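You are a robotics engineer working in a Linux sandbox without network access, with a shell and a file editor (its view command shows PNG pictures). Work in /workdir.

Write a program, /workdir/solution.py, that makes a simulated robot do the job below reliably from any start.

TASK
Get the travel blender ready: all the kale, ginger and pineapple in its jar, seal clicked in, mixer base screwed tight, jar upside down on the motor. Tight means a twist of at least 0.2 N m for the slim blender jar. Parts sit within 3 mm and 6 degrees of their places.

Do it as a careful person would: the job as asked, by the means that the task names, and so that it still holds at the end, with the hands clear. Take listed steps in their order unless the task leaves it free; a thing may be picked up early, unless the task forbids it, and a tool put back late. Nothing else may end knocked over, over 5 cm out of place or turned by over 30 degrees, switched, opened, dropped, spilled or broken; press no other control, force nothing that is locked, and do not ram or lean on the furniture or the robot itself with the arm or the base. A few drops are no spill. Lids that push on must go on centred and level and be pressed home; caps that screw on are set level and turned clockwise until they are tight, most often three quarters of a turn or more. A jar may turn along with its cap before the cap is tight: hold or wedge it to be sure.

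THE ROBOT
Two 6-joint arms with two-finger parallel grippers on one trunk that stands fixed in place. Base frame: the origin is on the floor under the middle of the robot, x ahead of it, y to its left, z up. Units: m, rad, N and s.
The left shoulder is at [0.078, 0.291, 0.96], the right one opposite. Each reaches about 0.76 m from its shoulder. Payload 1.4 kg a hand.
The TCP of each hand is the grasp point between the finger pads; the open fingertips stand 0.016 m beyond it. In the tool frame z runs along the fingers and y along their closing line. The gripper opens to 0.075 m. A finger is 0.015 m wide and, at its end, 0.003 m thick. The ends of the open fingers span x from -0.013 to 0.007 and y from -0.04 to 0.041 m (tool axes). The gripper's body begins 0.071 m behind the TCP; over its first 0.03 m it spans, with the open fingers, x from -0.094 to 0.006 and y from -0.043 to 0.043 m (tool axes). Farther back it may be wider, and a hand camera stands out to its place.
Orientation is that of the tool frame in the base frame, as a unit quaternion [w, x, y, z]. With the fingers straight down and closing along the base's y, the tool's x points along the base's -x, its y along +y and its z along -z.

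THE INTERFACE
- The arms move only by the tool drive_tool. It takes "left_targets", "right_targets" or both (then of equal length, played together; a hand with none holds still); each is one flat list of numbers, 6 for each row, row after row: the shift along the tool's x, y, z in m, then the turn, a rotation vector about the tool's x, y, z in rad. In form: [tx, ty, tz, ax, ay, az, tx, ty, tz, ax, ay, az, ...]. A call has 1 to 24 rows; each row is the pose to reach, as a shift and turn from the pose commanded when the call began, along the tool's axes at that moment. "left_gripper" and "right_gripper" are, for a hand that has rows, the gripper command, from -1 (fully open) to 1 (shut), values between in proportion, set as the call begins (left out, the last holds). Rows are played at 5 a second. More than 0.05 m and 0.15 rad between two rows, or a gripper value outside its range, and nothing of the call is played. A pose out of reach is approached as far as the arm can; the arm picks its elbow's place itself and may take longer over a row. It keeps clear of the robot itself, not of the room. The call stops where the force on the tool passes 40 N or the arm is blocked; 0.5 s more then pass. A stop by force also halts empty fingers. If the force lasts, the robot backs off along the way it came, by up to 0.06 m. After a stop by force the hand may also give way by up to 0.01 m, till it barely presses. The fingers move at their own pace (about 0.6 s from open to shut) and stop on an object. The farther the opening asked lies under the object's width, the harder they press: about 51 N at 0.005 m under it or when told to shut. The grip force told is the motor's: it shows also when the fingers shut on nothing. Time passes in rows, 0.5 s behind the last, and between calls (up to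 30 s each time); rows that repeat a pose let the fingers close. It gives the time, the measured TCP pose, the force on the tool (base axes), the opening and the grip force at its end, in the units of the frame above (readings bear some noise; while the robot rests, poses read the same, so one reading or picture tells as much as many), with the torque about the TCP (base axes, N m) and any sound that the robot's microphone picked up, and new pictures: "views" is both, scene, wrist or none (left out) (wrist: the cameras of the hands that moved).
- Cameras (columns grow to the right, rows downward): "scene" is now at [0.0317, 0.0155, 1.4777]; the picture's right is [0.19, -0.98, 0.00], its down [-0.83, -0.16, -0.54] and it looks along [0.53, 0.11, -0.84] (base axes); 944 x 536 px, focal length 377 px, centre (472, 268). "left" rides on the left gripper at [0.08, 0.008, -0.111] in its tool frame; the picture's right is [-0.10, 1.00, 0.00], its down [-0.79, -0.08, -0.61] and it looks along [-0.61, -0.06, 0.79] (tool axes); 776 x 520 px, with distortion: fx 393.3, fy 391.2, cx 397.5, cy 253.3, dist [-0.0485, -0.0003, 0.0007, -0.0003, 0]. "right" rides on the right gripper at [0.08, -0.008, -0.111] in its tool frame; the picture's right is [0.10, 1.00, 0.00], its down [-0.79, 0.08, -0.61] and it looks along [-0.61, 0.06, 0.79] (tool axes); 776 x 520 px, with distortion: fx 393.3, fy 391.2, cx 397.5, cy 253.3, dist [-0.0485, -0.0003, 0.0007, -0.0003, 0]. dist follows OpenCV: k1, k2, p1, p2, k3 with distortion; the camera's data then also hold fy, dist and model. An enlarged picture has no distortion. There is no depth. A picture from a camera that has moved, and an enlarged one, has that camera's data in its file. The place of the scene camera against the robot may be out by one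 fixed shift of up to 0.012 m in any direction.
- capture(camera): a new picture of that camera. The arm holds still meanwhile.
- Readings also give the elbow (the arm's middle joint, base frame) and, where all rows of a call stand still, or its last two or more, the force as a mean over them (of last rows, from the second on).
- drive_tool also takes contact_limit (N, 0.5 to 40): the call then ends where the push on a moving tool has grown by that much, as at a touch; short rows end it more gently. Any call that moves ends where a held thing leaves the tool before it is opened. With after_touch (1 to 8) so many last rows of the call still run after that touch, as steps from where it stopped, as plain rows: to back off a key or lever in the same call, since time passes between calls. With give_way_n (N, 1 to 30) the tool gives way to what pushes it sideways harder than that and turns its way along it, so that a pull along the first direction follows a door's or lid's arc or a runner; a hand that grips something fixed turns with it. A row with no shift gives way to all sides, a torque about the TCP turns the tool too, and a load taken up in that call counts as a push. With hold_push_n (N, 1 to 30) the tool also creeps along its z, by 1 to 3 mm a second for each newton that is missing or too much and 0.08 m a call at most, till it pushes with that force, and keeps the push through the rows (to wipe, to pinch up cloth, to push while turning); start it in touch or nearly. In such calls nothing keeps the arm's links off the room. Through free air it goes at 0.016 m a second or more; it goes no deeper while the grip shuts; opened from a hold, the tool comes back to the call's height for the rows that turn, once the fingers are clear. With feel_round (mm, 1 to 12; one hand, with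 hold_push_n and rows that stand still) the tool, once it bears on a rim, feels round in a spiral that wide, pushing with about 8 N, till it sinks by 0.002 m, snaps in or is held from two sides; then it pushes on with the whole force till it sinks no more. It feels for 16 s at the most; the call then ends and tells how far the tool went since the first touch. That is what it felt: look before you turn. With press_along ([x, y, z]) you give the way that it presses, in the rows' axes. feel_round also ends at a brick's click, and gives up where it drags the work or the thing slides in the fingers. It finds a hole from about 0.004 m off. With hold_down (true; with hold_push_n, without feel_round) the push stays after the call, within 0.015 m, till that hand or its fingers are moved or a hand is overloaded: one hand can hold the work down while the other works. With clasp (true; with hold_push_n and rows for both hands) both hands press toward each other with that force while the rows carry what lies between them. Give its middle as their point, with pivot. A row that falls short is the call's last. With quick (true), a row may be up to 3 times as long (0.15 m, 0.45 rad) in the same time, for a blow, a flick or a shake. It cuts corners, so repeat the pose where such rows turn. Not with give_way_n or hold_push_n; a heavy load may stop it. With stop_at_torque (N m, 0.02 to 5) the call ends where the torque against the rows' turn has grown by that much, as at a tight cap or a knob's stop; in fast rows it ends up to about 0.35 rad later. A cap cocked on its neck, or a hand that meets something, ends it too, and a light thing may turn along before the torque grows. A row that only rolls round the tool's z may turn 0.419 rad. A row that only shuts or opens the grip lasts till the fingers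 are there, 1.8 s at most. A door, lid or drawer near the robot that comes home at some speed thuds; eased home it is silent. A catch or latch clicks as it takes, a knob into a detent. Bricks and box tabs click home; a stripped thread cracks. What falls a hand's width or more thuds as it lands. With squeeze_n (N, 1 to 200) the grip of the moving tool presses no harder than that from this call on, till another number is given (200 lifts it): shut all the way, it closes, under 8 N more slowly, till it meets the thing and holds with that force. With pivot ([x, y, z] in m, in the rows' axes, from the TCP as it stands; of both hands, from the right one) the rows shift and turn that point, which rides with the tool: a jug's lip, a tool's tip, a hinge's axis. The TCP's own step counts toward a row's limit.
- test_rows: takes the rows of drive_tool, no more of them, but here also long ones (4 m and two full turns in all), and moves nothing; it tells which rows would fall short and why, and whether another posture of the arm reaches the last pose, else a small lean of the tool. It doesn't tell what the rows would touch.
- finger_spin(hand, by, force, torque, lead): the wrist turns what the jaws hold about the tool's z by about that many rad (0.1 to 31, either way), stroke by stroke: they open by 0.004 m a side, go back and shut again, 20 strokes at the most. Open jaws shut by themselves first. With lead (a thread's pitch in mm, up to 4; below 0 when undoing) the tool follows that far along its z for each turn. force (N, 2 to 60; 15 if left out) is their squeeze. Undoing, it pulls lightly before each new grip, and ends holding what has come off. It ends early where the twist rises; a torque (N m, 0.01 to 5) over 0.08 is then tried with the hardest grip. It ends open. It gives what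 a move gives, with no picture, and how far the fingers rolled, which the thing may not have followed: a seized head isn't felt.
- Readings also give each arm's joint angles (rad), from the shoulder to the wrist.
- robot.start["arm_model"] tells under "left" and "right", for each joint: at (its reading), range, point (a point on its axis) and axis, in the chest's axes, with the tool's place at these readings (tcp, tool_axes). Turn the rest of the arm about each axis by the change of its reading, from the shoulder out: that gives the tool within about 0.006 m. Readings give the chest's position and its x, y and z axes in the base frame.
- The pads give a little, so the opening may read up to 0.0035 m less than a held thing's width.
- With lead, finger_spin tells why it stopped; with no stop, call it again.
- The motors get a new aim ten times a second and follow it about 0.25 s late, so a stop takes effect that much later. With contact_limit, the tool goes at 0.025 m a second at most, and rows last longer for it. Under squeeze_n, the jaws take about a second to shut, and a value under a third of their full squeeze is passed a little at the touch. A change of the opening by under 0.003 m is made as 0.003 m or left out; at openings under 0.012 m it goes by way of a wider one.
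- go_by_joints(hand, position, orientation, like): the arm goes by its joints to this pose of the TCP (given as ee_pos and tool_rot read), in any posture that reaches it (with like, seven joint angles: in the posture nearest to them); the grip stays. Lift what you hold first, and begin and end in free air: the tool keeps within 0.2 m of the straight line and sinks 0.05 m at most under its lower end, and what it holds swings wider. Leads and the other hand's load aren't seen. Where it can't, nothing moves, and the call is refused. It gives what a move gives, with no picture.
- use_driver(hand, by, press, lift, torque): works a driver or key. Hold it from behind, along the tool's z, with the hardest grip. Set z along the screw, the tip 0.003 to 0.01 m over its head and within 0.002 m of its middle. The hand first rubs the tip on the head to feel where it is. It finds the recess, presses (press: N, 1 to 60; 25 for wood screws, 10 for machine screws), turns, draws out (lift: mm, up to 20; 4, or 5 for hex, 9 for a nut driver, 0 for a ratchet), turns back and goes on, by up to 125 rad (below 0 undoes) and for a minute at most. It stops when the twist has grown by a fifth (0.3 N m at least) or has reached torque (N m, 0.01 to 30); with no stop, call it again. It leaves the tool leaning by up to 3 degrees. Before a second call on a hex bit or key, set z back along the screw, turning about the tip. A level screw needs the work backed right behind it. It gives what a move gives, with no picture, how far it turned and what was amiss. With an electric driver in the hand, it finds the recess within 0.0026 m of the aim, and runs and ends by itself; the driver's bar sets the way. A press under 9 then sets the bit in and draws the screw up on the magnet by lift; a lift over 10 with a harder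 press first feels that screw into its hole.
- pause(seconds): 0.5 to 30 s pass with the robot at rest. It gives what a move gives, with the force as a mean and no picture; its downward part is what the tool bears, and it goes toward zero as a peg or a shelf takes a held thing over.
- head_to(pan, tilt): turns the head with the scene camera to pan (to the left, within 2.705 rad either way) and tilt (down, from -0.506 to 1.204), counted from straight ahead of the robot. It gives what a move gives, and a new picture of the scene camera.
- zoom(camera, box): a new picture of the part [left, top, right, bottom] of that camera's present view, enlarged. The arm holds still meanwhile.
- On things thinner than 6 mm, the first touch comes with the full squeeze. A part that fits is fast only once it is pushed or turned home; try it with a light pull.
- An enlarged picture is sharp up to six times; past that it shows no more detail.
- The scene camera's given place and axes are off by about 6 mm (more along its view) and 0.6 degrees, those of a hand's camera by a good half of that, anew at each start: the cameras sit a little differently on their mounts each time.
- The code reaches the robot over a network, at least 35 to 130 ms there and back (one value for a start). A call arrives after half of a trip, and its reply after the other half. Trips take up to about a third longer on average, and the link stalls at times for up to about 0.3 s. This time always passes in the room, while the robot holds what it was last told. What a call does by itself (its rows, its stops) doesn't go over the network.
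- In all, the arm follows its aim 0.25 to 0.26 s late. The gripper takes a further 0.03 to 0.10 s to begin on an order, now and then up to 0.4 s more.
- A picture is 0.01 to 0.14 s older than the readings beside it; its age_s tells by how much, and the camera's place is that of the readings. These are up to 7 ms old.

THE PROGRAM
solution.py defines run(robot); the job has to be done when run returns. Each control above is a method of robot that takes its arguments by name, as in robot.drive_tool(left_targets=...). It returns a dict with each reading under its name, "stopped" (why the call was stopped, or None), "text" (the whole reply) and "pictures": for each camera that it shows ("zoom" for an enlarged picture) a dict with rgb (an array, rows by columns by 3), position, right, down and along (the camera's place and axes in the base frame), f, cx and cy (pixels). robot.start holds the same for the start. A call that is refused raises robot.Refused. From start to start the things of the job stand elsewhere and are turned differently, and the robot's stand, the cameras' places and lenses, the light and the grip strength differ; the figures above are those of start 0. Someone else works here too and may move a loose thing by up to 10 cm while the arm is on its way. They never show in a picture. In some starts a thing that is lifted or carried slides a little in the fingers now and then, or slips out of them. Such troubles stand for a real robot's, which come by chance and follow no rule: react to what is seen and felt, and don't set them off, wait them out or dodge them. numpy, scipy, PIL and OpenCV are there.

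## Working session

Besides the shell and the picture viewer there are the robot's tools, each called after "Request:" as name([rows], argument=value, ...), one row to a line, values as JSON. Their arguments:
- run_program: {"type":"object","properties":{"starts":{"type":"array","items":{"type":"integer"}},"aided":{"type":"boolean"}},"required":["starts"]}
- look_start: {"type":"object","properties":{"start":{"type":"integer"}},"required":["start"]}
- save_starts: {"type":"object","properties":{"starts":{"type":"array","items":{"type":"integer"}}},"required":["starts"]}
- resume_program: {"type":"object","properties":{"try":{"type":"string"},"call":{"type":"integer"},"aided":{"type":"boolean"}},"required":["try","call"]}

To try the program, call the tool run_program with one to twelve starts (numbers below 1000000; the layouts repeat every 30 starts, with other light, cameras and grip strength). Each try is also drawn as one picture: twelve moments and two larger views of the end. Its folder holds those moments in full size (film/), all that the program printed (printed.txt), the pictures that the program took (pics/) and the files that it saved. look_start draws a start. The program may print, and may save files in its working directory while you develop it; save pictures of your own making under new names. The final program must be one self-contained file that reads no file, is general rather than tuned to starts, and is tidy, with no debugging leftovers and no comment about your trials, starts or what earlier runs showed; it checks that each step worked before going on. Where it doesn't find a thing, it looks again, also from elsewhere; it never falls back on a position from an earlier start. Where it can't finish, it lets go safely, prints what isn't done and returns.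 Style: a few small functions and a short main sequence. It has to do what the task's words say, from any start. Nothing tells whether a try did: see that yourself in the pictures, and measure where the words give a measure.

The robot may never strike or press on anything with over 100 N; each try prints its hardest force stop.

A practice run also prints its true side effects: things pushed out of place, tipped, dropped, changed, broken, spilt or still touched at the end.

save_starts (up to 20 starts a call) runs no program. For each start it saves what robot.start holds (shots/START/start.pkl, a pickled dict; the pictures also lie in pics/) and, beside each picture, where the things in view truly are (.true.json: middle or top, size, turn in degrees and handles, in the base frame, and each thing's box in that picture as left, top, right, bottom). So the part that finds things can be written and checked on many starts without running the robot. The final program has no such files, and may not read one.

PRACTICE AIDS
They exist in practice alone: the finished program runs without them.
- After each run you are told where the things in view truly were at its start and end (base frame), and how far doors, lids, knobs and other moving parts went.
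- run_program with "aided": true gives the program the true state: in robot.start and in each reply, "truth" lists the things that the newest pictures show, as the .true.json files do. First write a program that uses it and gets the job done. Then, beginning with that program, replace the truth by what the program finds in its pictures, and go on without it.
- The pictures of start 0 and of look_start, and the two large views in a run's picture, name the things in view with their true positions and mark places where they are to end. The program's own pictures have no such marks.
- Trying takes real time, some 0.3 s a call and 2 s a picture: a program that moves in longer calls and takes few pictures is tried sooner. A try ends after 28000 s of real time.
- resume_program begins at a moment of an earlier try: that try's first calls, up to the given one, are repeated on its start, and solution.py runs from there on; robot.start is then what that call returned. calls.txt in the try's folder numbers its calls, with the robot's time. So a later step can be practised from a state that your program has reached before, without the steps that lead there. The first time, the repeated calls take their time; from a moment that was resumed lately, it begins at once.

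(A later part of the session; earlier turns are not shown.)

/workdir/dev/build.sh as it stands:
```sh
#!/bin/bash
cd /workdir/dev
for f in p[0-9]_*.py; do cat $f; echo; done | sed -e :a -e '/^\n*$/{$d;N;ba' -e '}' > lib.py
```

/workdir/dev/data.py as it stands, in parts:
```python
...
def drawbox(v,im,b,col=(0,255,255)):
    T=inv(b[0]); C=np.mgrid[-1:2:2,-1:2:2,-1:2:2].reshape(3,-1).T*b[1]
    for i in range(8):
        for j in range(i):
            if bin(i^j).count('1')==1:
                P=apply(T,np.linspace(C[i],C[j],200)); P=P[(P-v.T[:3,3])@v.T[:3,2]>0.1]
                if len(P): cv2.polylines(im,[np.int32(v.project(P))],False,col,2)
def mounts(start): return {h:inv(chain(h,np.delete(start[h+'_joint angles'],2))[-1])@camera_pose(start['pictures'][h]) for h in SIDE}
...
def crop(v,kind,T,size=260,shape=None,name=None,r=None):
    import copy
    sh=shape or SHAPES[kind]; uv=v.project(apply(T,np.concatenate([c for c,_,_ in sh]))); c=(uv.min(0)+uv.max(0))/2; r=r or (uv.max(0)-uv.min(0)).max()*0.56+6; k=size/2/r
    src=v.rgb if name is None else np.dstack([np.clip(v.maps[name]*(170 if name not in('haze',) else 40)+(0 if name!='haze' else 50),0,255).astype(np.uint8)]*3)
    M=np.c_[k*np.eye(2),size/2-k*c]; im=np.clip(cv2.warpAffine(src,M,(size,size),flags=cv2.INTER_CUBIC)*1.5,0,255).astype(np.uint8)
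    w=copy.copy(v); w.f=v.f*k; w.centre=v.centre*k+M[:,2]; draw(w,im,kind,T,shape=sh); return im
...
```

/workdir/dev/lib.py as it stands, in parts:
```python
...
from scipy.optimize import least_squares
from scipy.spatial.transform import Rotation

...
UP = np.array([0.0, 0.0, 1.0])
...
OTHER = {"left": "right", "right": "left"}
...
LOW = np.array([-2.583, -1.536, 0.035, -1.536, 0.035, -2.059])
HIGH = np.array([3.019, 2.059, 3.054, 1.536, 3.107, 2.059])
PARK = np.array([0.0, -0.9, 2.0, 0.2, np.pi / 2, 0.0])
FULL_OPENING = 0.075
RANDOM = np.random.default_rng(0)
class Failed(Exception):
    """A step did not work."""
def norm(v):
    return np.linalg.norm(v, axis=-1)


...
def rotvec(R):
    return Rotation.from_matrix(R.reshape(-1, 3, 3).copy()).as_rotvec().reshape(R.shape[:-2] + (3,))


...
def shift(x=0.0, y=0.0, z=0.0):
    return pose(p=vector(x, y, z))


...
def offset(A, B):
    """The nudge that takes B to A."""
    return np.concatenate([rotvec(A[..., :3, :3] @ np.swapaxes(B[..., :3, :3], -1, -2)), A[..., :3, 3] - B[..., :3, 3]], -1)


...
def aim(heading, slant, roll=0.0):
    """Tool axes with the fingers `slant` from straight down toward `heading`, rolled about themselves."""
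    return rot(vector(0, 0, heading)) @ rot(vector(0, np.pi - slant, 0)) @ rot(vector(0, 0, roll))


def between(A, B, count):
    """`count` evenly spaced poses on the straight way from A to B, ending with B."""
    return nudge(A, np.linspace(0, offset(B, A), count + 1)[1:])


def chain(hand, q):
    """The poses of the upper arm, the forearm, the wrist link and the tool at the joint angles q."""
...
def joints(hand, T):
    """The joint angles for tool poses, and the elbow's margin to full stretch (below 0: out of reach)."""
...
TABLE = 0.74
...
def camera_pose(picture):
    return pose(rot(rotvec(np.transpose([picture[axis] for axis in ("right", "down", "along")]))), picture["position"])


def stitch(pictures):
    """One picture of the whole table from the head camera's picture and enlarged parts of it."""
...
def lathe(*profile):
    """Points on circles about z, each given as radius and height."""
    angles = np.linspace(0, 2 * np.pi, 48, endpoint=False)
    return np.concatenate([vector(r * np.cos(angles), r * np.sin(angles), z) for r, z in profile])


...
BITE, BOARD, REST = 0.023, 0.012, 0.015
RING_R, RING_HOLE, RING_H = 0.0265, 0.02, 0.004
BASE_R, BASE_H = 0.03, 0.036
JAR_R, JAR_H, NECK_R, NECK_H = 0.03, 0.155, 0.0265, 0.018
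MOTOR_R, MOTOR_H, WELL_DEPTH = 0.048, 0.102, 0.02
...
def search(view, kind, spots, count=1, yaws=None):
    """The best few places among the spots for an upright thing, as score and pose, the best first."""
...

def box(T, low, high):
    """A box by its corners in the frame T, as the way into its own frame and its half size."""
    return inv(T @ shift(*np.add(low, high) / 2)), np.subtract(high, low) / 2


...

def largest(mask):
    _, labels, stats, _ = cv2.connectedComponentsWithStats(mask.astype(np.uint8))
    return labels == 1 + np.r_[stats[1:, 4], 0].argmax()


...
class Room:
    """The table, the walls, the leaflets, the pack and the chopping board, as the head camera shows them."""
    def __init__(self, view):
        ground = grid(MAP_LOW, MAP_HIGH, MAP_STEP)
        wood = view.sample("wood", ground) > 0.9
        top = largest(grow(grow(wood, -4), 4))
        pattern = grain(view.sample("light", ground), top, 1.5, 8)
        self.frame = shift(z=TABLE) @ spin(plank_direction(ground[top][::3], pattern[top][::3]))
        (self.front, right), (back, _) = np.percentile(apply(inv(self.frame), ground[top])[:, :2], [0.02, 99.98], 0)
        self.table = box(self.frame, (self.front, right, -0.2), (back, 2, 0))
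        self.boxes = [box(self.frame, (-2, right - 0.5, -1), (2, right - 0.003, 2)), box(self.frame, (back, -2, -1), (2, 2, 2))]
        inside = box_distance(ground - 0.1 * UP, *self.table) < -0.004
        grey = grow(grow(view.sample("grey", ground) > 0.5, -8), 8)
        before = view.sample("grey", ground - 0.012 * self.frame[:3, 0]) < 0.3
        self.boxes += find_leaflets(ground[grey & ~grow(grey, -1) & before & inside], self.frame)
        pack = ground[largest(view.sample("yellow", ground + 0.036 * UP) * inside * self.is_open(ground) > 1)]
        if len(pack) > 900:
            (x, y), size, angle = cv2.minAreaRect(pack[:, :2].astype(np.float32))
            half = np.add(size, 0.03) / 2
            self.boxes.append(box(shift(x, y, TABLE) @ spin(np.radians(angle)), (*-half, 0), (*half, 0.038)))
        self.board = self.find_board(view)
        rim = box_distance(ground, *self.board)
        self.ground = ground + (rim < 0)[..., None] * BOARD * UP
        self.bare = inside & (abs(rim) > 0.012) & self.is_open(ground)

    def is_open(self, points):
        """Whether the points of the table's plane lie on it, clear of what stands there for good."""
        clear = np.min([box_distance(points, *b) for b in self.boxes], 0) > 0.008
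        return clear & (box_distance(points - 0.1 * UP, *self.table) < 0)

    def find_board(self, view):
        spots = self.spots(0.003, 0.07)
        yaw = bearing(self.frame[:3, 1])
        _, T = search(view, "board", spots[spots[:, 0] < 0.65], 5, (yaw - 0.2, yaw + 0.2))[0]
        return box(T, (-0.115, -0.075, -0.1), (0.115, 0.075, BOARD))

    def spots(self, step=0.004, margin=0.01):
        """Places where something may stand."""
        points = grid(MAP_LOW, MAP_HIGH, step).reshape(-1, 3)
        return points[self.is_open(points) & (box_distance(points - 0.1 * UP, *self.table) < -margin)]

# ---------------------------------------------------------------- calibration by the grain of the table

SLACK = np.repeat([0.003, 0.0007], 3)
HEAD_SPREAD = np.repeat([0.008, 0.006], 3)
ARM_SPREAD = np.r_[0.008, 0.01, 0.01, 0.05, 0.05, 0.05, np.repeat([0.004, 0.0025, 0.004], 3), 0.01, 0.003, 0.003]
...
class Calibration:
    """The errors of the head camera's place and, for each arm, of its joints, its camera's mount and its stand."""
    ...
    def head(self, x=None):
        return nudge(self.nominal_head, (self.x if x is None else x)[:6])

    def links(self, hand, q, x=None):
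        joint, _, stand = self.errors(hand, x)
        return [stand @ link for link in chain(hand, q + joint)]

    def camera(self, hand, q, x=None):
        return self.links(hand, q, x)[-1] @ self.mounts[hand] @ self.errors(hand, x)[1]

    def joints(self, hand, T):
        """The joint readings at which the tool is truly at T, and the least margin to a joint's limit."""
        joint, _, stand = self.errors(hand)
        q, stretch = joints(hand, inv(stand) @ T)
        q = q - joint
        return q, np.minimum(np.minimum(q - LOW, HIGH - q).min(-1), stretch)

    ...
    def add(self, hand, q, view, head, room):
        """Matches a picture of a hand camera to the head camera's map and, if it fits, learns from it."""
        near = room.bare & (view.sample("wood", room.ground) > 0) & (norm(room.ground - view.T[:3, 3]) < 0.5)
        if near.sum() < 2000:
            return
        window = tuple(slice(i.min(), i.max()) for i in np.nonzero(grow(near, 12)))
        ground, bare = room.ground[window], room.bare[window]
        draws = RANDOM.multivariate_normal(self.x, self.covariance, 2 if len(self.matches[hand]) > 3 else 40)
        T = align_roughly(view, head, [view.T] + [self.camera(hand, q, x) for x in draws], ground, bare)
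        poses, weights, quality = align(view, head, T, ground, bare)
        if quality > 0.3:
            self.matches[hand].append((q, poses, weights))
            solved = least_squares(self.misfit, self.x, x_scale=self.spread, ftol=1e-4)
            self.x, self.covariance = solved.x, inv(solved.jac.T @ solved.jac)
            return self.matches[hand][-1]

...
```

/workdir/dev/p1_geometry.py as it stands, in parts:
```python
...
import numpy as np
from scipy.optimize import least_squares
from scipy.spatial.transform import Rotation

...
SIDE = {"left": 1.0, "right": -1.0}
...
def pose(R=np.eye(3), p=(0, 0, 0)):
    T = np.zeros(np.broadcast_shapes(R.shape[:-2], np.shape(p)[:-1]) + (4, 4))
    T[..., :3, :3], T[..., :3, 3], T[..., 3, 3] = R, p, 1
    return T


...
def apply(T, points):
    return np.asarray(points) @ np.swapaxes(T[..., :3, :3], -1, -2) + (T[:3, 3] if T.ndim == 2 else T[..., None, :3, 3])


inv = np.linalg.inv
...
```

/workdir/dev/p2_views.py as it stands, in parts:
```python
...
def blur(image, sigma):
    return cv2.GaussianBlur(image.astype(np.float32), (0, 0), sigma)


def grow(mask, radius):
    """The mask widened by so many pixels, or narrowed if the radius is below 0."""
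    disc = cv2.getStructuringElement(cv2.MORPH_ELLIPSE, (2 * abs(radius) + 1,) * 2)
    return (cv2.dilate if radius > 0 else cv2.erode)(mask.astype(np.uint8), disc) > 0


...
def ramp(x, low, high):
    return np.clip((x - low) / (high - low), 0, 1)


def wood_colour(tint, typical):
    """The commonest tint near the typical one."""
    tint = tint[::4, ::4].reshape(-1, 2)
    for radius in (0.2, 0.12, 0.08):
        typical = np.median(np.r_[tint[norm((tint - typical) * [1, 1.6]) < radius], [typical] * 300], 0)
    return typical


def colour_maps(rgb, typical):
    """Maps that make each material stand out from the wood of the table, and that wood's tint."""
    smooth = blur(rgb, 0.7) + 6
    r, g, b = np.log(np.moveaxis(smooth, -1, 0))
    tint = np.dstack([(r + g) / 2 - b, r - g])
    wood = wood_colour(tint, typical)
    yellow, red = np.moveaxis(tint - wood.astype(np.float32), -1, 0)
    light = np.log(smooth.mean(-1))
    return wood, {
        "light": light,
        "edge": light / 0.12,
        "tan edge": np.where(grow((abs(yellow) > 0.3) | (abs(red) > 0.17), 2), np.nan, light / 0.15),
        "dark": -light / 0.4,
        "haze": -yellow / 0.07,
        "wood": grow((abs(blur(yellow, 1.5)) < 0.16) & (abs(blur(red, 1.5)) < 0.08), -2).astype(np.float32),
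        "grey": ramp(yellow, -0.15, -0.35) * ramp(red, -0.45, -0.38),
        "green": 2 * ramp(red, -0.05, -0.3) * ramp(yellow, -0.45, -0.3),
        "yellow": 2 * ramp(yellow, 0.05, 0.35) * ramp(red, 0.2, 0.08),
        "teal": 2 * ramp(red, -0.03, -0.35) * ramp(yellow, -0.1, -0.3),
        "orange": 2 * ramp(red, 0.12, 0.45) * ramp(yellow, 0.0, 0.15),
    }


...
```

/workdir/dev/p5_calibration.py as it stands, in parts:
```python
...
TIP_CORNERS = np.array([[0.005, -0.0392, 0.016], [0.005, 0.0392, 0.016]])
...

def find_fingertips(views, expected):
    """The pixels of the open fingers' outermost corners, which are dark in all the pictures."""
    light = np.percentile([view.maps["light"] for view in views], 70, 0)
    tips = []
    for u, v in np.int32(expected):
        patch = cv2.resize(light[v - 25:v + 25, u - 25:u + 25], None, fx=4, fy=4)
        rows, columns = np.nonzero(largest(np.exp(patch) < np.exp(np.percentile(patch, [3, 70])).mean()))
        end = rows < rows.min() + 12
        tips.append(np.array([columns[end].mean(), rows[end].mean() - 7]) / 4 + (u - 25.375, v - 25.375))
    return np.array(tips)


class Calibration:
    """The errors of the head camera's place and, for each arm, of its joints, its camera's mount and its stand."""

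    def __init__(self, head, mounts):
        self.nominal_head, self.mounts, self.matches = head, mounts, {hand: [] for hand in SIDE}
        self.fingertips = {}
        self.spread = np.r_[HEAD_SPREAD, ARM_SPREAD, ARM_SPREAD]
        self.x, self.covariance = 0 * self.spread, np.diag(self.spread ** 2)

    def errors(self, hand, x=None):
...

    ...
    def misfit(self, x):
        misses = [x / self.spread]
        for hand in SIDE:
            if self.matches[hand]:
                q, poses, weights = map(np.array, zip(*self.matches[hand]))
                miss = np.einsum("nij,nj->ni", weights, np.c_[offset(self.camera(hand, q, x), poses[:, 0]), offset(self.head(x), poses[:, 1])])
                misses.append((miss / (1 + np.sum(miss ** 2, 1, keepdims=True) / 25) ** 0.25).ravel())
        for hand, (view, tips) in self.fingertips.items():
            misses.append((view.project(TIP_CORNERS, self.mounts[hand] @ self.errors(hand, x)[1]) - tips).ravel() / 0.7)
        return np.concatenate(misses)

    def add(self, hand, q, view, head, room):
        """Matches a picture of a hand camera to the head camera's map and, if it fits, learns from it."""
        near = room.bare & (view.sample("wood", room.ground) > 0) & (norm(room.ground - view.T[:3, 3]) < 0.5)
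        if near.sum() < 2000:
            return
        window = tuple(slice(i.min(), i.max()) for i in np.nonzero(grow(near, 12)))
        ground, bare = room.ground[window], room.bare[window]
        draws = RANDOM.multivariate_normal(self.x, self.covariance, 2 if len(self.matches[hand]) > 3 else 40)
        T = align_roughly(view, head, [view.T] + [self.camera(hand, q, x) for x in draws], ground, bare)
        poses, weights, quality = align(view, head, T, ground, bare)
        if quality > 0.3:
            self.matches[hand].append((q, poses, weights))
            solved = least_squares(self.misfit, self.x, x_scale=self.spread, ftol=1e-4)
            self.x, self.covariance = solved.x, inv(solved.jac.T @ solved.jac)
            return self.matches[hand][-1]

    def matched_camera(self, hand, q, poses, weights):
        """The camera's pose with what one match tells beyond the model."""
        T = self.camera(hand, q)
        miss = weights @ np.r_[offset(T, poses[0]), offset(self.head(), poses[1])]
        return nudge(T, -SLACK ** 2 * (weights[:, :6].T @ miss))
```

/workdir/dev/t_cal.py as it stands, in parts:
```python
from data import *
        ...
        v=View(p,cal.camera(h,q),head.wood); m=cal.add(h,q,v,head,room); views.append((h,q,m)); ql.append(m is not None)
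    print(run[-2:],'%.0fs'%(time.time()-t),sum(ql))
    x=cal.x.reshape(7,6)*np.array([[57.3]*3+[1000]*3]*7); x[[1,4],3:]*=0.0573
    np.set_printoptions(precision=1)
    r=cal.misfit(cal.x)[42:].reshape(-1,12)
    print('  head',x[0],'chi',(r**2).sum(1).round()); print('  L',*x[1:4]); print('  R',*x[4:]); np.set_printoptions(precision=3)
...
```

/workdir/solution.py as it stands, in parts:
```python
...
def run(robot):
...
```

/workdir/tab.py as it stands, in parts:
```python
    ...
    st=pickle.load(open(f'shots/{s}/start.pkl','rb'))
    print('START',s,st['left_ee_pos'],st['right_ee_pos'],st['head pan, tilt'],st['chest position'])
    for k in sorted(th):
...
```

View /workdir/pics/a.png

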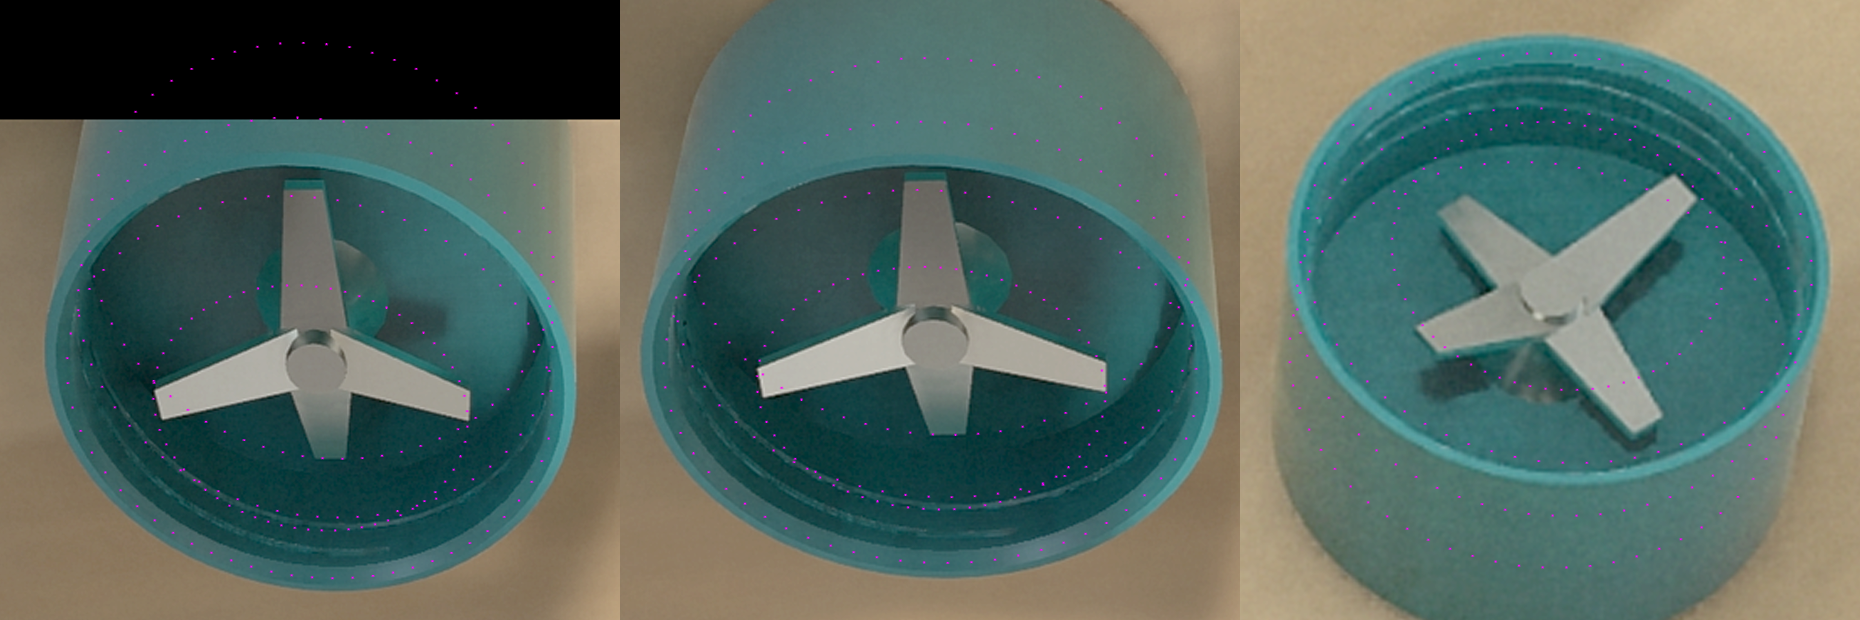

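```bash
cd /workdir/dev; python3 - <<'E'
s=open('p2_views.py').read()
a=s.index('def colour_maps')
s=s[:a]+'''# Maps that make a material stand out, from log brightness and from yellowness and redness beside the table's wood.
MAPS = {
    "light": lambda light, yellow, red: light,
    "edge": lambda light, yellow, red: light / 0.12,
    "tan edge": lambda light, yellow, red: np.where(grow((abs(yellow) > 0.3) | (abs(red) > 0.17), 2), np.nan, light / 0.15),
    "dark": lambda light, yellow, red: -light / 0.4,
    "haze": lambda light, yellow, red: np.where(grow((abs(yellow) > 0.33) | (abs(red) > 0.22), 1), np.nan, -yellow / 0.07),
    "wood": lambda light, yellow, red: grow((abs(blur(yellow, 1.5)) < 0.16) & (abs(blur(red, 1.5)) < 0.08), -2),
    "grey": lambda light, yellow, red: ramp(yellow, -0.15, -0.35) * ramp(red, -0.45, -0.38),
    "green": lambda light, yellow, red: 2 * ramp(red, -0.05, -0.3) * ramp(yellow, -0.45, -0.3),
    "yellow": lambda light, yellow, red: 2 * ramp(yellow, 0.05, 0.35) * ramp(red, 0.2, 0.08),
    "teal": lambda light, yellow, red: 2 * ramp(red, -0.03, -0.35) * ramp(yellow, -0.1, -0.3),
    "orange": lambda light, yellow, red: 2 * ramp(red, 0.12, 0.45) * ramp(yellow, 0.0, 0.15),
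}


class View:
    """A picture with its lens and the camera's pose."""

    def __init__(self, picture, T, wood=(0.54, 0.28)):
        self.T, self.rgb, self.maps = T, picture["rgb"], {}
        self.f = np.float32([picture["f"], picture.get("fy", picture["f"])])
        self.centre = np.float32([picture["cx"], picture["cy"]]) - 0.5
        self.dist = np.float32(picture.get("dist", np.zeros(5)))
        r, g, b = cv2.split(blur(self.rgb, 0.7) + 6)
        yellow, red = np.log(r * g / b ** 2) / 2, np.log(r / g)
        self.wood = wood_colour(np.c_[yellow[::4, ::4].ravel(), red[::4, ::4].ravel()], wood).tolist()
        self.channels = np.log((r + g + b) / 3), yellow - self.wood[0], red - self.wood[1]

    def map(self, name):
        if name not in self.maps:
            self.maps = dict(list(self.maps.items())[-2:], **{name: np.asarray(MAPS[name](*self.channels), np.float32)})
        return self.maps[name]

    def project(self, points, T=None):
        into = np.float32(inv(self.T if T is None else T))
        x, y, z = (into[:3, :3] @ np.float32(points).reshape(-1, 3).T + into[:3, 3:]).reshape(3, *points.shape[:-1])
        x, y = x / np.maximum(z, 1e-4), y / np.maximum(z, 1e-4)
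        if self.dist.any():
            k1, k2, p1, p2, _ = self.dist
            r2 = np.minimum(x * x + y * y, 3)
            k = 1 + k1 * r2 + k2 * r2 * r2 + 2 * p1 * y + 2 * p2 * x
            x, y = k * x + p2 * r2, k * y + p1 * r2
        return np.stack([x * self.f[0] + self.centre[0], y * self.f[1] + self.centre[1]], -1)

    def sample(self, name, points, T=None, outside=0.0):
        """A map's values where a two-dimensional array of points shows."""
        return cv2.remap(self.map(name), self.project(points, T).clip(-9, 9999), None, cv2.INTER_LINEAR, borderValue=outside)
'''
s=s.replace("    tint = tint[::4, ::4].reshape(-1, 2)\n","")
open('p2_views.py','w').write(s)
s=open('p5_calibration.py').read()
s=s.replace('view.maps["light"]','view.map("light")').replace("0.0392","0.0396")
s=s.replace('''        for hand, (view, tips) in self.fingertips.items():
            misses.append((view.project(TIP_CORNERS, self.mounts[hand] @ self.errors(hand, x)[1]) - tips).ravel() / 0.7)
''','''        for hand, rays in self.fingertips.items():
            tips = apply(inv(self.mounts[hand] @ self.errors(hand, x)[1]), TIP_CORNERS)
            misses.append((tips[:, :2] / tips[:, 2:] - rays).ravel() / 0.0018)
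''')
a=s.index('def find_fingertips'); b=s.index('class Calibration')
s=s[:a]+'''def find_fingertips(views, mount):
    """The rays to the open fingers' outermost corners, which are dark in all the pictures."""
    light, lens = np.percentile([view.map("light") for view in views], 70, 0), views[0]
    tips = []
    for u, v in np.int32(lens.project(TIP_CORNERS, mount)):
        patch = cv2.resize(np.exp(light[v - 25:v + 25, u - 25:u + 25]), None, fx=4, fy=4)
        rows, columns = np.nonzero(largest(patch < np.percentile(patch, [3, 70]).mean()))
        end = rows < rows.min() + 12
        tips.append(np.array([columns[end].mean(), rows[end].mean() - 7]) / 4 + (u - 25.375, v - 25.375))
    return cv2.undistortPoints((np.array(tips)[:, None] - lens.centre) / lens.f, np.eye(3), lens.dist)[:, 0]


'''+s[b:]
s=s.replace('''            solved = least_squares(self.misfit, self.x, x_scale=self.spread, ftol=1e-4)
            self.x, self.covariance = solved.x, inv(solved.jac.T @ solved.jac)
            return self.matches[hand][-1]
''','''            self.adjust()
            return self.matches[hand][-1]

    def adjust(self):
        for _ in range(3):
            miss = self.misfit(self.x)
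            J = np.transpose([self.misfit(self.x + step) - miss for step in 1e-6 * np.eye(len(self.x))]) / 1e-6
            self.covariance = inv(J.T @ J)
            self.x = self.x - self.covariance @ J.T @ miss
''')
s=s.replace("misses = [x / self.spread]","misses = [(x - self.prior) / self.spread]").replace("self.x, self.covariance = 0 * self.spread, np.diag(self.spread ** 2)","self.x = self.prior = 0 * self.spread\n        self.covariance = np.diag(self.spread ** 2)")
s=s.replace('''    def matched_camera''','''    def fix_head(self):
        """From now on the head camera's pose stays, so that places once measured stay true."""
        self.prior[:6], self.spread[:6] = self.x[:6], 1e-6

    def matched_camera''')
open('p5_calibration.py','w').write(s)
s=open('p1_geometry.py').read()
s=s.replace("from scipy.optimize import least_squares\n","")
open('p1_geometry.py','w').write(s)
s=open('data.py').read()
s=s.replace("v.maps[name]","np.nan_to_num(v.map(name))")
open('data.py','w').write(s)
s=open('t_cal.py').read()
s=s.replace("    print(run[-2:],'%.0fs'","    for h in SIDE: cal.fingertips[h]=find_fingertips([View(p,np.eye(4)) for hh,q,p in d['views'] if hh==h],cal.mounts[h])\n    cal.adjust()\n    print(run[-2:],'%.0fs'").replace("[42:].reshape","[42:-8].reshape")
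open('t_cal.py','w').write(s)
E
./build.sh; export OMP_NUM_THREADS=1 OPENBLAS_NUM_THREADS=1; python3 -m cProfile -s tottime t_cal.py 60 2>&1 | head -24 | cut -c1-150
```

```text
60 15s 16
  head [-0.2 -0.2  0.3  6.4  1.7 -5.9] chi [4. 6. 1. 2. 2. 5. 2. 1. 2. 1. 2. 2. 3. 3. 3. 2.]
  L [ 0.2  0.   0.4 -1.4  1.7  1.1] [-0.1 -0.  -0.   1.1  1.5 -2.1] [ 0.  -0.2 -0.  -2.2  0.3 -1.6]
  R [ 0.1  0.3 -0.3 -4.4 -0.7 -0.6] [-0.1  0.   0.1  0.1  2.2 -1.3] [ -0.1  -0.1   0.  -15.6  -0.7   0.9]
         2936506 function calls (2921763 primitive calls) in 17.750 seconds

   Ordered by: internal time

   ncalls  tottime  percall  cumtime  percall filename:lineno(function)
     3657    2.478    0.001    2.478    0.001 {GaussianBlur}
      352    2.247    0.006    2.247    0.006 {matchTemplate}
     1677    1.780    0.001    2.054    0.001 lib.py:208(project)
       16    1.152    0.072    6.482    0.405 lib.py:431(align)
    34669    0.985    0.000    0.985    0.000 {method 'reduce' of 'numpy.ufunc' objects}
     1675    0.807    0.000    0.807    0.000 {remap}
    41298    0.415    0.000    0.496    0.000 lib.py:40(rot)
    24722    0.370    0.000    0.398    0.000 shape_base.py:380(stack)
    38114    0.358    0.000    0.358    0.000 {method 'astype' of 'numpy.ndarray' objects}
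      511    0.354    0.001    0.356    0.001 lib.py:83(apply)
      374    0.323    0.001    0.731    0.002 _linalg.py:2623(norm)
    40309    0.304    0.000    0.412    0.000 _stride_tricks_impl.py:340(_broadcast_to)
        1    0.267    0.267    0.271    0.271 lib.py:337(plank_direction)
      459    0.264    0.001    0.375    0.001 numeric.py:1556(cross)
     6715    0.246    0.000    0.893    0.000 lib.py:45(rotvec)
```

```bash
cd /workdir/dev; sed -i 's/2 if len(self.matches\[hand\]) > 3 else 40/(40, 20, 8, 2)[min(len(self.matches[hand]), 3)]/' p5_calibration.py
python3 - <<'E'
s=open('p4_room.py').read()
a=s.index('def box('); b=s.index('def largest')
s=s[:a]+'''def box(T, low, high, corner=0.0):
    """A box with rounded upright edges, by its corners in the frame T: the way into its own frame, its half size, the rounding."""
    return inv(T @ shift(*np.add(low, high) / 2)), np.subtract(high, low) / 2, corner


def box_distance(points, into, half, corner):
    local = (into[:3, :3] @ points.reshape(-1, 3).T + into[:3, 3:]).reshape(3, *points.shape[:-1])
    x, y, z = abs(local[0]) - half[0] + corner, abs(local[1]) - half[1] + corner, abs(local[2]) - half[2]
    level = np.sqrt(x.clip(0) ** 2 + y.clip(0) ** 2) + np.maximum(x, y).clip(max=0) - corner
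    return np.sqrt(level.clip(0) ** 2 + z.clip(0) ** 2) + np.maximum(level, z).clip(max=0)


'''+s[b:]
s=s.replace("(0.115, 0.075, BOARD))","(0.115, 0.075, BOARD), 0.015)")
s=s.replace('''        return points[self.is_open(points) & (box_distance(points - 0.1 * UP, *self.table) < -margin)]''','''        return points[self.is_open(points) & (box_distance(points - 0.1 * UP, *self.table) < -margin)]

    def surface(self, points):
        """The points moved down or up onto the table or the board."""
        points = points * [1, 1, 0] + TABLE * UP
        return points + (box_distance(points, *self.board) < 0)[..., None] * BOARD * UP''')
s=s.replace('''        rim = box_distance(ground, *self.board)
        self.ground = ground + (rim < 0)[..., None] * BOARD * UP
        self.bare = inside & (abs(rim) > 0.012) & self.is_open(ground)''','''        self.ground = self.surface(ground).astype(np.float32)
        self.bare = inside & (abs(box_distance(ground, *self.board)) > 0.012) & self.is_open(ground)''')
open('p4_room.py','w').write(s)
s=open('p1_geometry.py').read()
s=s.replace("from scipy.spatial.transform","from scipy.spatial.distance import cdist\nfrom scipy.spatial.transform")
open('p1_geometry.py','w').write(s)
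E
cat > p6_motion.py <<'E'
# ---------------------------------------------------------------- moving without touching anything

# Spheres (x, y, z, radius) round a finger, from its pad outward, and round the hand and the links of the arm.
FINGER = np.array([[0.003, 0.002, 0.0135, 0.0025], [-0.003, 0.002, 0.0135, 0.0025], [-0.002, 0.003, 0.002, 0.007], [-0.001, 0.005, -0.013, 0.007],
                   [-0.013, 0.004, -0.013, 0.007], [-0.004, 0.008, -0.028, 0.01], [-0.022, 0.007, -0.028, 0.01], [-0.006, 0.014, -0.045, 0.013],
                   [-0.034, 0.012, -0.045, 0.013], [-0.006, 0.012, -0.063, 0.013], [-0.006, 0.032, -0.063, 0.013], [-0.035, 0.03, -0.063, 0.015],
                   [-0.062, 0.012, -0.063, 0.015], [-0.062, 0.03, -0.063, 0.015]])
PALM = np.array([[x, y, -0.082, 0.018] for x in (-0.01, -0.044, -0.078) for y in (-0.03, 0, 0.03)]
                + [[-0.078, 0, -0.1, 0.024], [-0.044, 0, -0.11, 0.037], [-0.044, 0, -0.14, 0.037], [0.01, 0, -0.121, 0.013],
                   [0.035, 0, -0.121, 0.013], [0.06, 0, -0.121, 0.013], [0.086, 0, -0.119, 0.021]])
LINKS = (np.array([[0, 0, z, 0.05] for z in (0.1, 0.18, 0.264)]),
         np.array([[0, 0, z, 0.048] for z in (0.06, 0.12, 0.18, 0.252)]),
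         np.array([[0, 0, 0.035, 0.042], [0, 0, 0.074, 0.045], [-0.04, 0, 0.074, 0.045], [-0.065, 0, 0.074, 0.042]]))
PLATFORM = box(np.eye(4), (-0.3, -0.39, 0.78), (0.165, 0.39, 0.89))
SIZES = {"kale": (0.016, BITE), "ginger": (0.015, BITE), "pineapple": (0.016, BITE), "ring": (RING_R, RING_H), "rest": (0.052, REST),
         "base": (BASE_R, BASE_H), "jar": (JAR_R, JAR_H), "motor": (0.044, MOTOR_H)}


class Thing:
    """Something to handle, with the pose of the middle of its foot: in the base frame or, while it is held, in the tool's."""

    def __init__(self, kind, T):
        self.kind, self.T, (self.radius, self.height) = kind, T, SIZES[kind]

    @property
    def at(self):
        return self.T[:3, 3]

    def box(self):
        return box(self.T, (-self.radius, -self.radius, 0), (self.radius, self.radius, self.height), self.radius)

    def spheres(self):
        r = min(self.height / 2, 0.012)
        points = lathe(*[(max(self.radius - r, 0), z) for z in np.linspace(r, self.height - r, int(self.height / 0.03) + 1)])[::8]
        return np.c_[apply(self.T, points), np.full(len(points), r)]


def steps_along(hand, path, pace):
    """Postures along a path of postures, so close together that each can be a row."""
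    steps = []
    for a, b in zip(path, path[1:]):
        moves = chain(hand, np.linspace(a, b, 9))[-1]
        size = 8 * (norm(offset(moves[1:], moves[:-1]).reshape(-1, 2, 3)) / [0.13, 0.04]).max()
        steps += list(np.linspace(a, b, int(max(size, abs(b - a).max() / 0.18) / pace) + 2)[1:])
    return steps


class Rig:
    """The robot, with its calibration and what it knows of the things round it."""

    def __init__(self, robot):
        self.robot, self.state = robot, dict(robot.start)
        mounts = {hand: inv(chain(hand, self.q(hand))[-1]) @ camera_pose(robot.start["pictures"][hand]) for hand in SIDE}
        self.calibration = Calibration(None, mounts)
        self.room, self.head, self.things, self.held = None, None, [], dict.fromkeys(SIDE)

    def do(self, control, **arguments):
        reply = getattr(self.robot, control)(**arguments)
        self.state.update(reply)
        return reply

    def q(self, hand):
        return np.delete(self.state[hand + "_joint angles"], 2)

    def tool(self, hand):
        return self.calibration.links(hand, self.q(hand))[-1]

    def opening(self, hand):
        return self.state[hand + "_opening"]

    def spheres(self, hand, q, opening=None, load=None):
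        """The centres and radii of the spheres round an arm and its load at the postures q."""
        finger = FINGER + [0, (self.opening(hand) if opening is None else opening) / 2, 0, 0]
        load = load or self.held[hand]
        parts = [*LINKS, np.concatenate([PALM, finger, finger * [1, -1, 1, 1]] + ([load.spheres()] if load else []))]
        centres = [apply(T, part[:, :3]) for T, part in zip(self.calibration.links(hand, q), parts)]
        return np.concatenate(centres, -2), np.concatenate(parts)[:, 3]

    def clearance(self, hand, q, opening=None, load=None, ignore=(), other=None):
        """How far the arm keeps from everything at each of the postures q, with the other arm where it is or at `other`."""
        points, radii = self.spheres(hand, q, opening, load)
        boxes = [self.room.table, self.room.board, PLATFORM, *self.room.boxes] + [t.box() for t in self.things if t not in ignore]
        gaps = np.min([box_distance(points, *b) for b in boxes], 0)
        if "other" not in ignore:
            others, sizes = self.spheres(OTHER[hand], self.q(OTHER[hand]) if other is None else other)
            gaps = np.minimum(gaps, (cdist(points.reshape(-1, 3), others) - sizes).min(1).reshape(gaps.shape))
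        return (gaps - radii).min(-1)

    def route(self, hand, goal):
        """A short, free path of postures to the goal."""
        start = self.q(hand)
        needed = np.minimum(self.clearance(hand, np.array([start, goal])), 0.018) - 0.003

        def is_free(a, b):
            q = np.linspace(a, b, int(abs(b - a).max() / 0.025) + 2)
            rising = [least + 0.04 * norm(q - end) for least, end in zip(needed, (start, goal))]
            return all(self.clearance(hand, q) > np.minimum(0.015, np.minimum(*rising)))

        if is_free(start, goal):
            return [goal]
        swerve = RANDOM.normal(size=(400, 6)) * RANDOM.uniform(0.05, 0.6, (400, 1)) * [1, 1, 1, 0.2, 0.2, 0.2]
        swerve[:, 3] -= swerve[:, 1] + swerve[:, 2]
        stops = np.clip(start + RANDOM.uniform(-0.2, 1.2, (400, 1)).clip(0, 1) * (goal - start) + swerve, LOW, HIGH)
        stops = stops[self.clearance(hand, stops) > 0.02]
        firsts, lasts = [], []
        for stop in sorted(stops, key=lambda q: norm(q - start) + norm(q - goal))[:120]:
            first, last = is_free(start, stop), is_free(stop, goal)
            firsts, lasts = firsts + [stop] * first, lasts + [stop] * last
            pairs = [(stop, b) for b in lasts[-6:] if first] + [(a, stop) for a in firsts[-6:] if last]
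            for a, b in sorted(pairs, key=lambda pair: norm(pair[0] - pair[1])):
                if is_free(a, b):
                    return [a, goal] if a is b else [a, b, goal]
        raise Failed(f"there is no free way for the {hand} arm")

    def rows(self, hand, poses, opening=None, **options):
        """One call of drive_tool, with the poses given in the tool's own frame."""
        options[hand + "_targets"] = np.c_[poses[:, :3, 3], rotvec(poses[:, :3, :3])].ravel().tolist()
        if opening is not None:
            options[hand + "_gripper"] = float(np.clip(1 - 2 * opening / FULL_OPENING, -1, 1))
        return self.do("drive_tool", **options)

    def follow(self, hand, path, pace=1.0, **options):
        """Drives through the postures; fails where the arm is stopped."""
        while len(path):
            steps = steps_along(hand, [self.q(hand), *path], pace)
            reply = self.rows(hand, inv(chain(hand, self.q(hand))[-1]) @ chain(hand, np.array(steps[:24]))[-1], **options)
            if reply["stopped"]:
                raise Failed(f"the {hand} arm was stopped: {reply['stopped']}")
            path, pace = steps[24:], 1.1

    def travel(self, hand, goal, **options):
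        self.follow(hand, self.route(hand, goal), **options)

    def line(self, hand, A, B):
        """The postures on the straight way from A to B."""
        q, margin = self.calibration.joints(hand, between(A, B, int((norm(offset(B, A).reshape(2, 3)) / [0.1, 0.02]).max()) + 1))
        if margin.min() < -0.03:
            raise Failed(f"the {hand} arm cannot reach")
        return q

    def move(self, hand, T, pace=1.0, within=None, **options):
        """Moves the tool straight to T and, if asked, corrects until it is within so many metres of it."""
        self.follow(hand, self.line(hand, self.tool(hand), T), pace, **options)
        for _ in range(3):
            if within and norm(offset(T, self.tool(hand)) * [0.1, 0.1, 0.1, 1, 1, 1]) > within:
                self.follow(hand, self.line(hand, self.tool(hand), T))

    def grip(self, hand, opening, force=200):
        self.rows(hand, np.eye(4)[None], opening, squeeze_n=force)
        return self.opening(hand)
E
cat > p7_looking.py <<'E'
# ---------------------------------------------------------------- looking

FOOD = {"kale": 3, "ginger": 1, "pineapple": 3}
SURE = {"kale": 0.6, "ginger": 0.58, "pineapple": 0.6, "ring": 0.55, "base": 0.5, "jar": 0.33, "motor": 0.5}
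OUTLOOKS = np.array([[0.04, 0.1, 1.72, 1.32, 0.96, 0.04], [0.39, 0.09, 1.53, 1.22, 1.44, -0.93], [0.51, -0.42, 2.21, 0.79, 1.71, -0.6],
                     [0.83, -0.07, 2.25, 0.39, 2.07, -1.36], [1.1, 0.75, 1.19, 1.28, 2.3, -1.55], [0.88, 0.39, 1.19, 1.3, 1.74, 1.52],
                     [0.27, 0.44, 1.49, 1.06, 1.15, 1.03], [0.27, -0.24, 2.38, 0.39, 0.98, 1.68]])


def overview(rig):
    """A sharp picture of the whole table from the head."""
    wide = rig.do("capture", camera="scene")["pictures"]["scene"]
    size = 0.9 * wide["f"] * np.divide(wide["rgb"].shape[1::-1], wide["rgb"].shape[1])
    corners = [np.array([wide["cx"] - 0.75 * wide["f"], wide["cy"]]) + (size - 4) * (i, j) for i in (0, 1) for j in (-1, 0)]
    tiles = [rig.do("zoom", camera="scene", box=np.int32([*c, *(c + size)]).tolist())["pictures"]["zoom"] for c in corners]
    return View(stitch([wide] + tiles), rig.calibration.head())


def look(rig, hand):
    """A picture of the hand's camera, placed by the table's grain where enough of that shows."""
    picture, q = rig.do("capture", camera=hand)["pictures"][hand], rig.q(hand)
    view = View(picture, rig.calibration.camera(hand, q), rig.wood[hand])
    match = rig.calibration.add(hand, q, view, rig.head, rig.room)
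    if match:
        view.T, rig.wood[hand] = rig.calibration.matched_camera(hand, *match), view.wood
    return view


def calibrate(rig):
    """Parks the arms, maps the table with the head camera and has both hands look at it from many sides."""
    for hand in SIDE:
        rig.follow(hand, [PARK], opening=FULL_OPENING)
    rig.calibration.nominal_head = camera_pose(rig.do("head_to", pan=0.0, tilt=1.0)["pictures"]["scene"])
    rig.head = overview(rig)
    rig.room, rig.wood = Room(rig.head), dict.fromkeys(SIDE, rig.head.wood)
    for hand in SIDE:
        views = []
        for q in OUTLOOKS[rig.clearance(hand, OUTLOOKS) > 0.03]:
            rig.travel(hand, q)
            views.append(look(rig, hand))
        if len(rig.calibration.matches[hand]) < 4:
            raise Failed(f"the {hand} camera could not be matched to the table")
        rig.calibration.fingertips[hand] = find_fingertips(views, rig.calibration.mounts[hand])
        rig.travel(hand, PARK)
    rig.calibration.adjust()
    rig.calibration.fix_head()
    rig.head.T = rig.calibration.head()
    rig.room = Room(rig.head)


def sight(rig, view, kind, count=1, near=None, within=0.12):
    """The things of a kind that a view shows standing on the table, anywhere or near a place."""
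    spots = rig.room.surface(rig.room.spots(0.004))
    spots = spots if near is None else spots[norm((spots - near)[:, :2]) < within]
    found = search(view, kind, spots + (kind == "ring") * REST * UP, count, (0, np.pi / 2) if kind in FOOD else None)
    return [Thing(kind, T) for score, T in found if score > SURE[kind]]
E
./build.sh
cat > harness.py <<'E'
"""Development harness: logging, checkpoints."""
import sys,os,pickle,time
os.environ['OMP_NUM_THREADS']='1'; os.environ['OPENBLAS_NUM_THREADS']='1'
import lib
from lib import *
cv2.setNumThreads(1)
np.set_printoptions(precision=4,suppress=True,linewidth=200)
class Logged:
    def __init__(s,robot,n=0): s._r=robot; s.n=n; s.start=robot.start; s.Refused=robot.Refused; s.truth={}; s.verbose=False
    def __getattr__(s,name):
        f=getattr(s._r,name)
        def g(**k):
            r=f(**k); s.n+=1
            for t in r.get('truth',[]): s.truth[t['name']]=t
            if s.verbose or r.get('stopped'): print('  [%d]'%s.n,name,{a:b for a,b in k.items() if 'targets' not in a},'->',r.get('stopped'),notes(r))
            return r
        return g
def notes(r): return ' | '.join(l for l in r['text'].split('\n') if not l.startswith(('left_','right_','time:','chest','head pan')))[:400]
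def checkpoint(rig,name,**extra):
    robot=rig.robot; maps=rig.head.maps,rig.head.channels; rig.robot=None; rig.head.maps={}; rig.head.channels=None; rig.state.pop('pictures',None)
    pickle.dump((rig,robot.n,extra),open(name+'.pkl','wb')); rig.robot=robot; rig.head.maps,rig.head.channels=maps
    print('CHECKPOINT',name,'call',robot.n)
def restore(robot,path):
    rig,n,extra=pickle.load(open(path,'rb')); h=rig.head
    rig.head=View(dict(rgb=h.rgb,f=h.f[0],cx=h.centre[0]+.5,cy=h.centre[1]+.5),h.T)
    if robot: rig.robot=Logged(robot,n); rig.state.update(robot.start)
    return rig,extra
def headzoom(rig,P,r):
    w=rig.head; f0=rig.f0; c=rig.c0
    X=apply(inv(w.T),np.array(P,float)); u,v=X[:2]/X[2]*f0+c; s=max(f0*r/X[2],536/12)
    p=rig.do('zoom',camera='scene',box=[int(u-s*944/536),int(v-s),int(u+s*944/536),int(v+s)])['pictures']['zoom']
    return View(p,w.T,w.wood)
def spheres_on(rig,v,hands=SIDE):
    im=np.clip(v.rgb*1.6,0,255).astype(np.uint8)
    for h in hands:
        for p,r in zip(*rig.spheres(h,rig.q(h))):
            z=apply(inv(v.T),p)[2]
            if z>0.05: cv2.circle(im,tuple(np.int32(v.project(p).clip(-9999,9999))),int(r*v.f[0]/z),(255,0,255),1)
    return im
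def put(name,im): cv2.imwrite(name+'.png',im[...,::-1])
E
cat > ../solution.py <<'E'
import sys; sys.path.insert(0,'/workdir/dev')
from harness import *
def run(robot):
    rig=Rig(Logged(robot)); t=time.process_time()
    rig.f0=robot.start['pictures']['scene']['f']; rig.c0=np.array([472,268])
    calibrate(rig)
    for k in ('jar','motor','base','ring',*FOOD): rig.things+=sight(rig,rig.head,k,FOOD.get(k,1))
    print([(t.kind,t.at.round(3)) for t in rig.things],time.process_time()-t)
    checkpoint(rig,'cal')
    for i,(R,p) in enumerate([(aim(np.pi/2,1.5),[0.36,0.1,1.1]),(aim(np.pi/2,1.2,-1.2),[0.36,0.05,1.1]),(aim(np.pi/2,1.2,1.2),[0.36,0.05,1.1]),(aim(0.3,0.7),[0.5,-0.1,0.95])]):
        q,m=rig.calibration.joints('right',pose(R,p)); print(q,m)
        rig.travel('right',q)
        put('s%d'%i,spheres_on(rig,headzoom(rig,apply(pose(R,p),[-0.02,0,-0.11]),0.16)))
    v=View(rig.do('capture',camera='scene')['pictures']['scene'],rig.head.T); put('s4',spheres_on(rig,v))
    v=look(rig,'right'); put('s5',spheres_on(rig,v,['right']))
    # the platform, from the wrist
    q,m=rig.calibration.joints('right',pose(aim(2.2,0.5),[0.3,-0.05,0.95])); print(q,m); rig.travel('right',q)
    v=look(rig,'right'); import data; im=v.rgb.copy(); data.drawbox(v,im,PLATFORM); put('s6',im); pickle.dump(v,open('v6.pkl','wb'))
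    im=rig.head.rgb.copy(); data.drawbox(rig.head,im,PLATFORM); put('s7',im)
E
```

```text
(no output)
```

Request:
run_program(starts=[62], aided=true)

```text
start 62: the program ran to its end; ended at 104 s after 56 calls; force stops 0; side effects: none; picture: runs/012_start62/film.png
truly, at the start (base frame, m): small mixer base middle [0.399, 0.115, 0.758], turned 58.0 degrees; pineapple cube middle [0.462, 0.303, 0.752], turned -144.0 degrees; pineapple cube middle [0.395, -0.006, 0.752], turned 71.0 degrees; pineapple cube middle [0.634, 0.114, 0.752], turned 177.0 degrees; ginger nub middle [0.555, -0.002, 0.751], turned 91.0 degrees; kale wad middle [0.264, 0.431, 0.752], turned -174.0 degrees; kale wad middle [0.272, 0.086, 0.752], turned 51.0 degrees; kale wad middle [0.376, 0.338, 0.752], turned -30.0 degrees; seal ring middle [0.532, -0.086, 0.757], turned -38.0 degrees; slim blender jar middle [0.597, 0.055, 0.817], turned 122.0 degrees; small chopping board middle [0.304, 0.255, 0.746], turned -45.0 degrees; travel blender motor middle [0.513, 0.173, 0.791], turned -45.0 degrees; drying rest middle [0.532, -0.086, 0.747], turned -38.0 degrees
truly, at the end (base frame, m): small mixer base middle [0.399, 0.115, 0.758], turned 58.0 degrees; pineapple cube middle [0.462, 0.303, 0.752], turned -144.0 degrees; pineapple cube middle [0.395, -0.006, 0.752], turned 71.0 degrees; pineapple cube middle [0.634, 0.114, 0.752], turned 177.0 degrees; ginger nub middle [0.555, -0.002, 0.751], turned 91.0 degrees; kale wad middle [0.264, 0.431, 0.752], turned -174.0 degrees; kale wad middle [0.272, 0.086, 0.752], turned 51.0 degrees; kale wad middle [0.376, 0.338, 0.752], turned -30.0 degrees; seal ring middle [0.532, -0.086, 0.757], turned -38.0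 degrees; slim blender jar middle [0.597, 0.055, 0.817], turned 122.0 degrees; drying rest middle [0.532, -0.086, 0.747], turned -38.0 degrees; travel blender motor middle [0.513, 0.173, 0.791], turned -45.0 degrees; small chopping board middle [0.304, 0.255, 0.746], turned -45.0 degrees
truly, parts that move: green mailer right back ear turns from 90 (shut) to 0 (open) degrees: 0 at the start, 0 to 0 on the way, 0 at the end
[('jar', array([0.589, 0.055, 0.74 ])), ('motor', array([0.507, 0.175, 0.74 ])), ('base', array([0.393, 0.116, 0.74 ])), ('ring', array([ 0.525, -0.083,  0.755])), ('kale', array([0.369, 0.339, 0.74 ])), ('kale', array([0.267, 0.087, 0.74 ])), ('kale', array([0.258, 0.432, 0.74 ])), ('ginger', array([0.548, 0.003, 0.74 ])), ('pineapple', array([ 0.389, -0.003,  0.74 ])), ('pineapple', array([0.626, 0.116, 0.74 ])), ('pineapple', array([0.455, 0.303, 0.74 ]))] 19.136445633
CHECKPOINT cal call 44
[ 0.674   0.1749  1.8455 -0.3492  0.7067 -0.0844] 0.6716851881551097
[ 0.663  -0.0142  1.8472  0.2965  0.7741 -1.6407] 0.418284555598899
[0.5386 0.2625 1.5134 0.442  0.6721 0.6458] 0.6371075033406483
[0.4582 0.3813 1.5845 0.4778 1.7023 0.1104] 1.0582283510536517
[ 0.6914  0.274   1.6109  1.223   1.1064 -1.5192] 0.31295714965383925
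```

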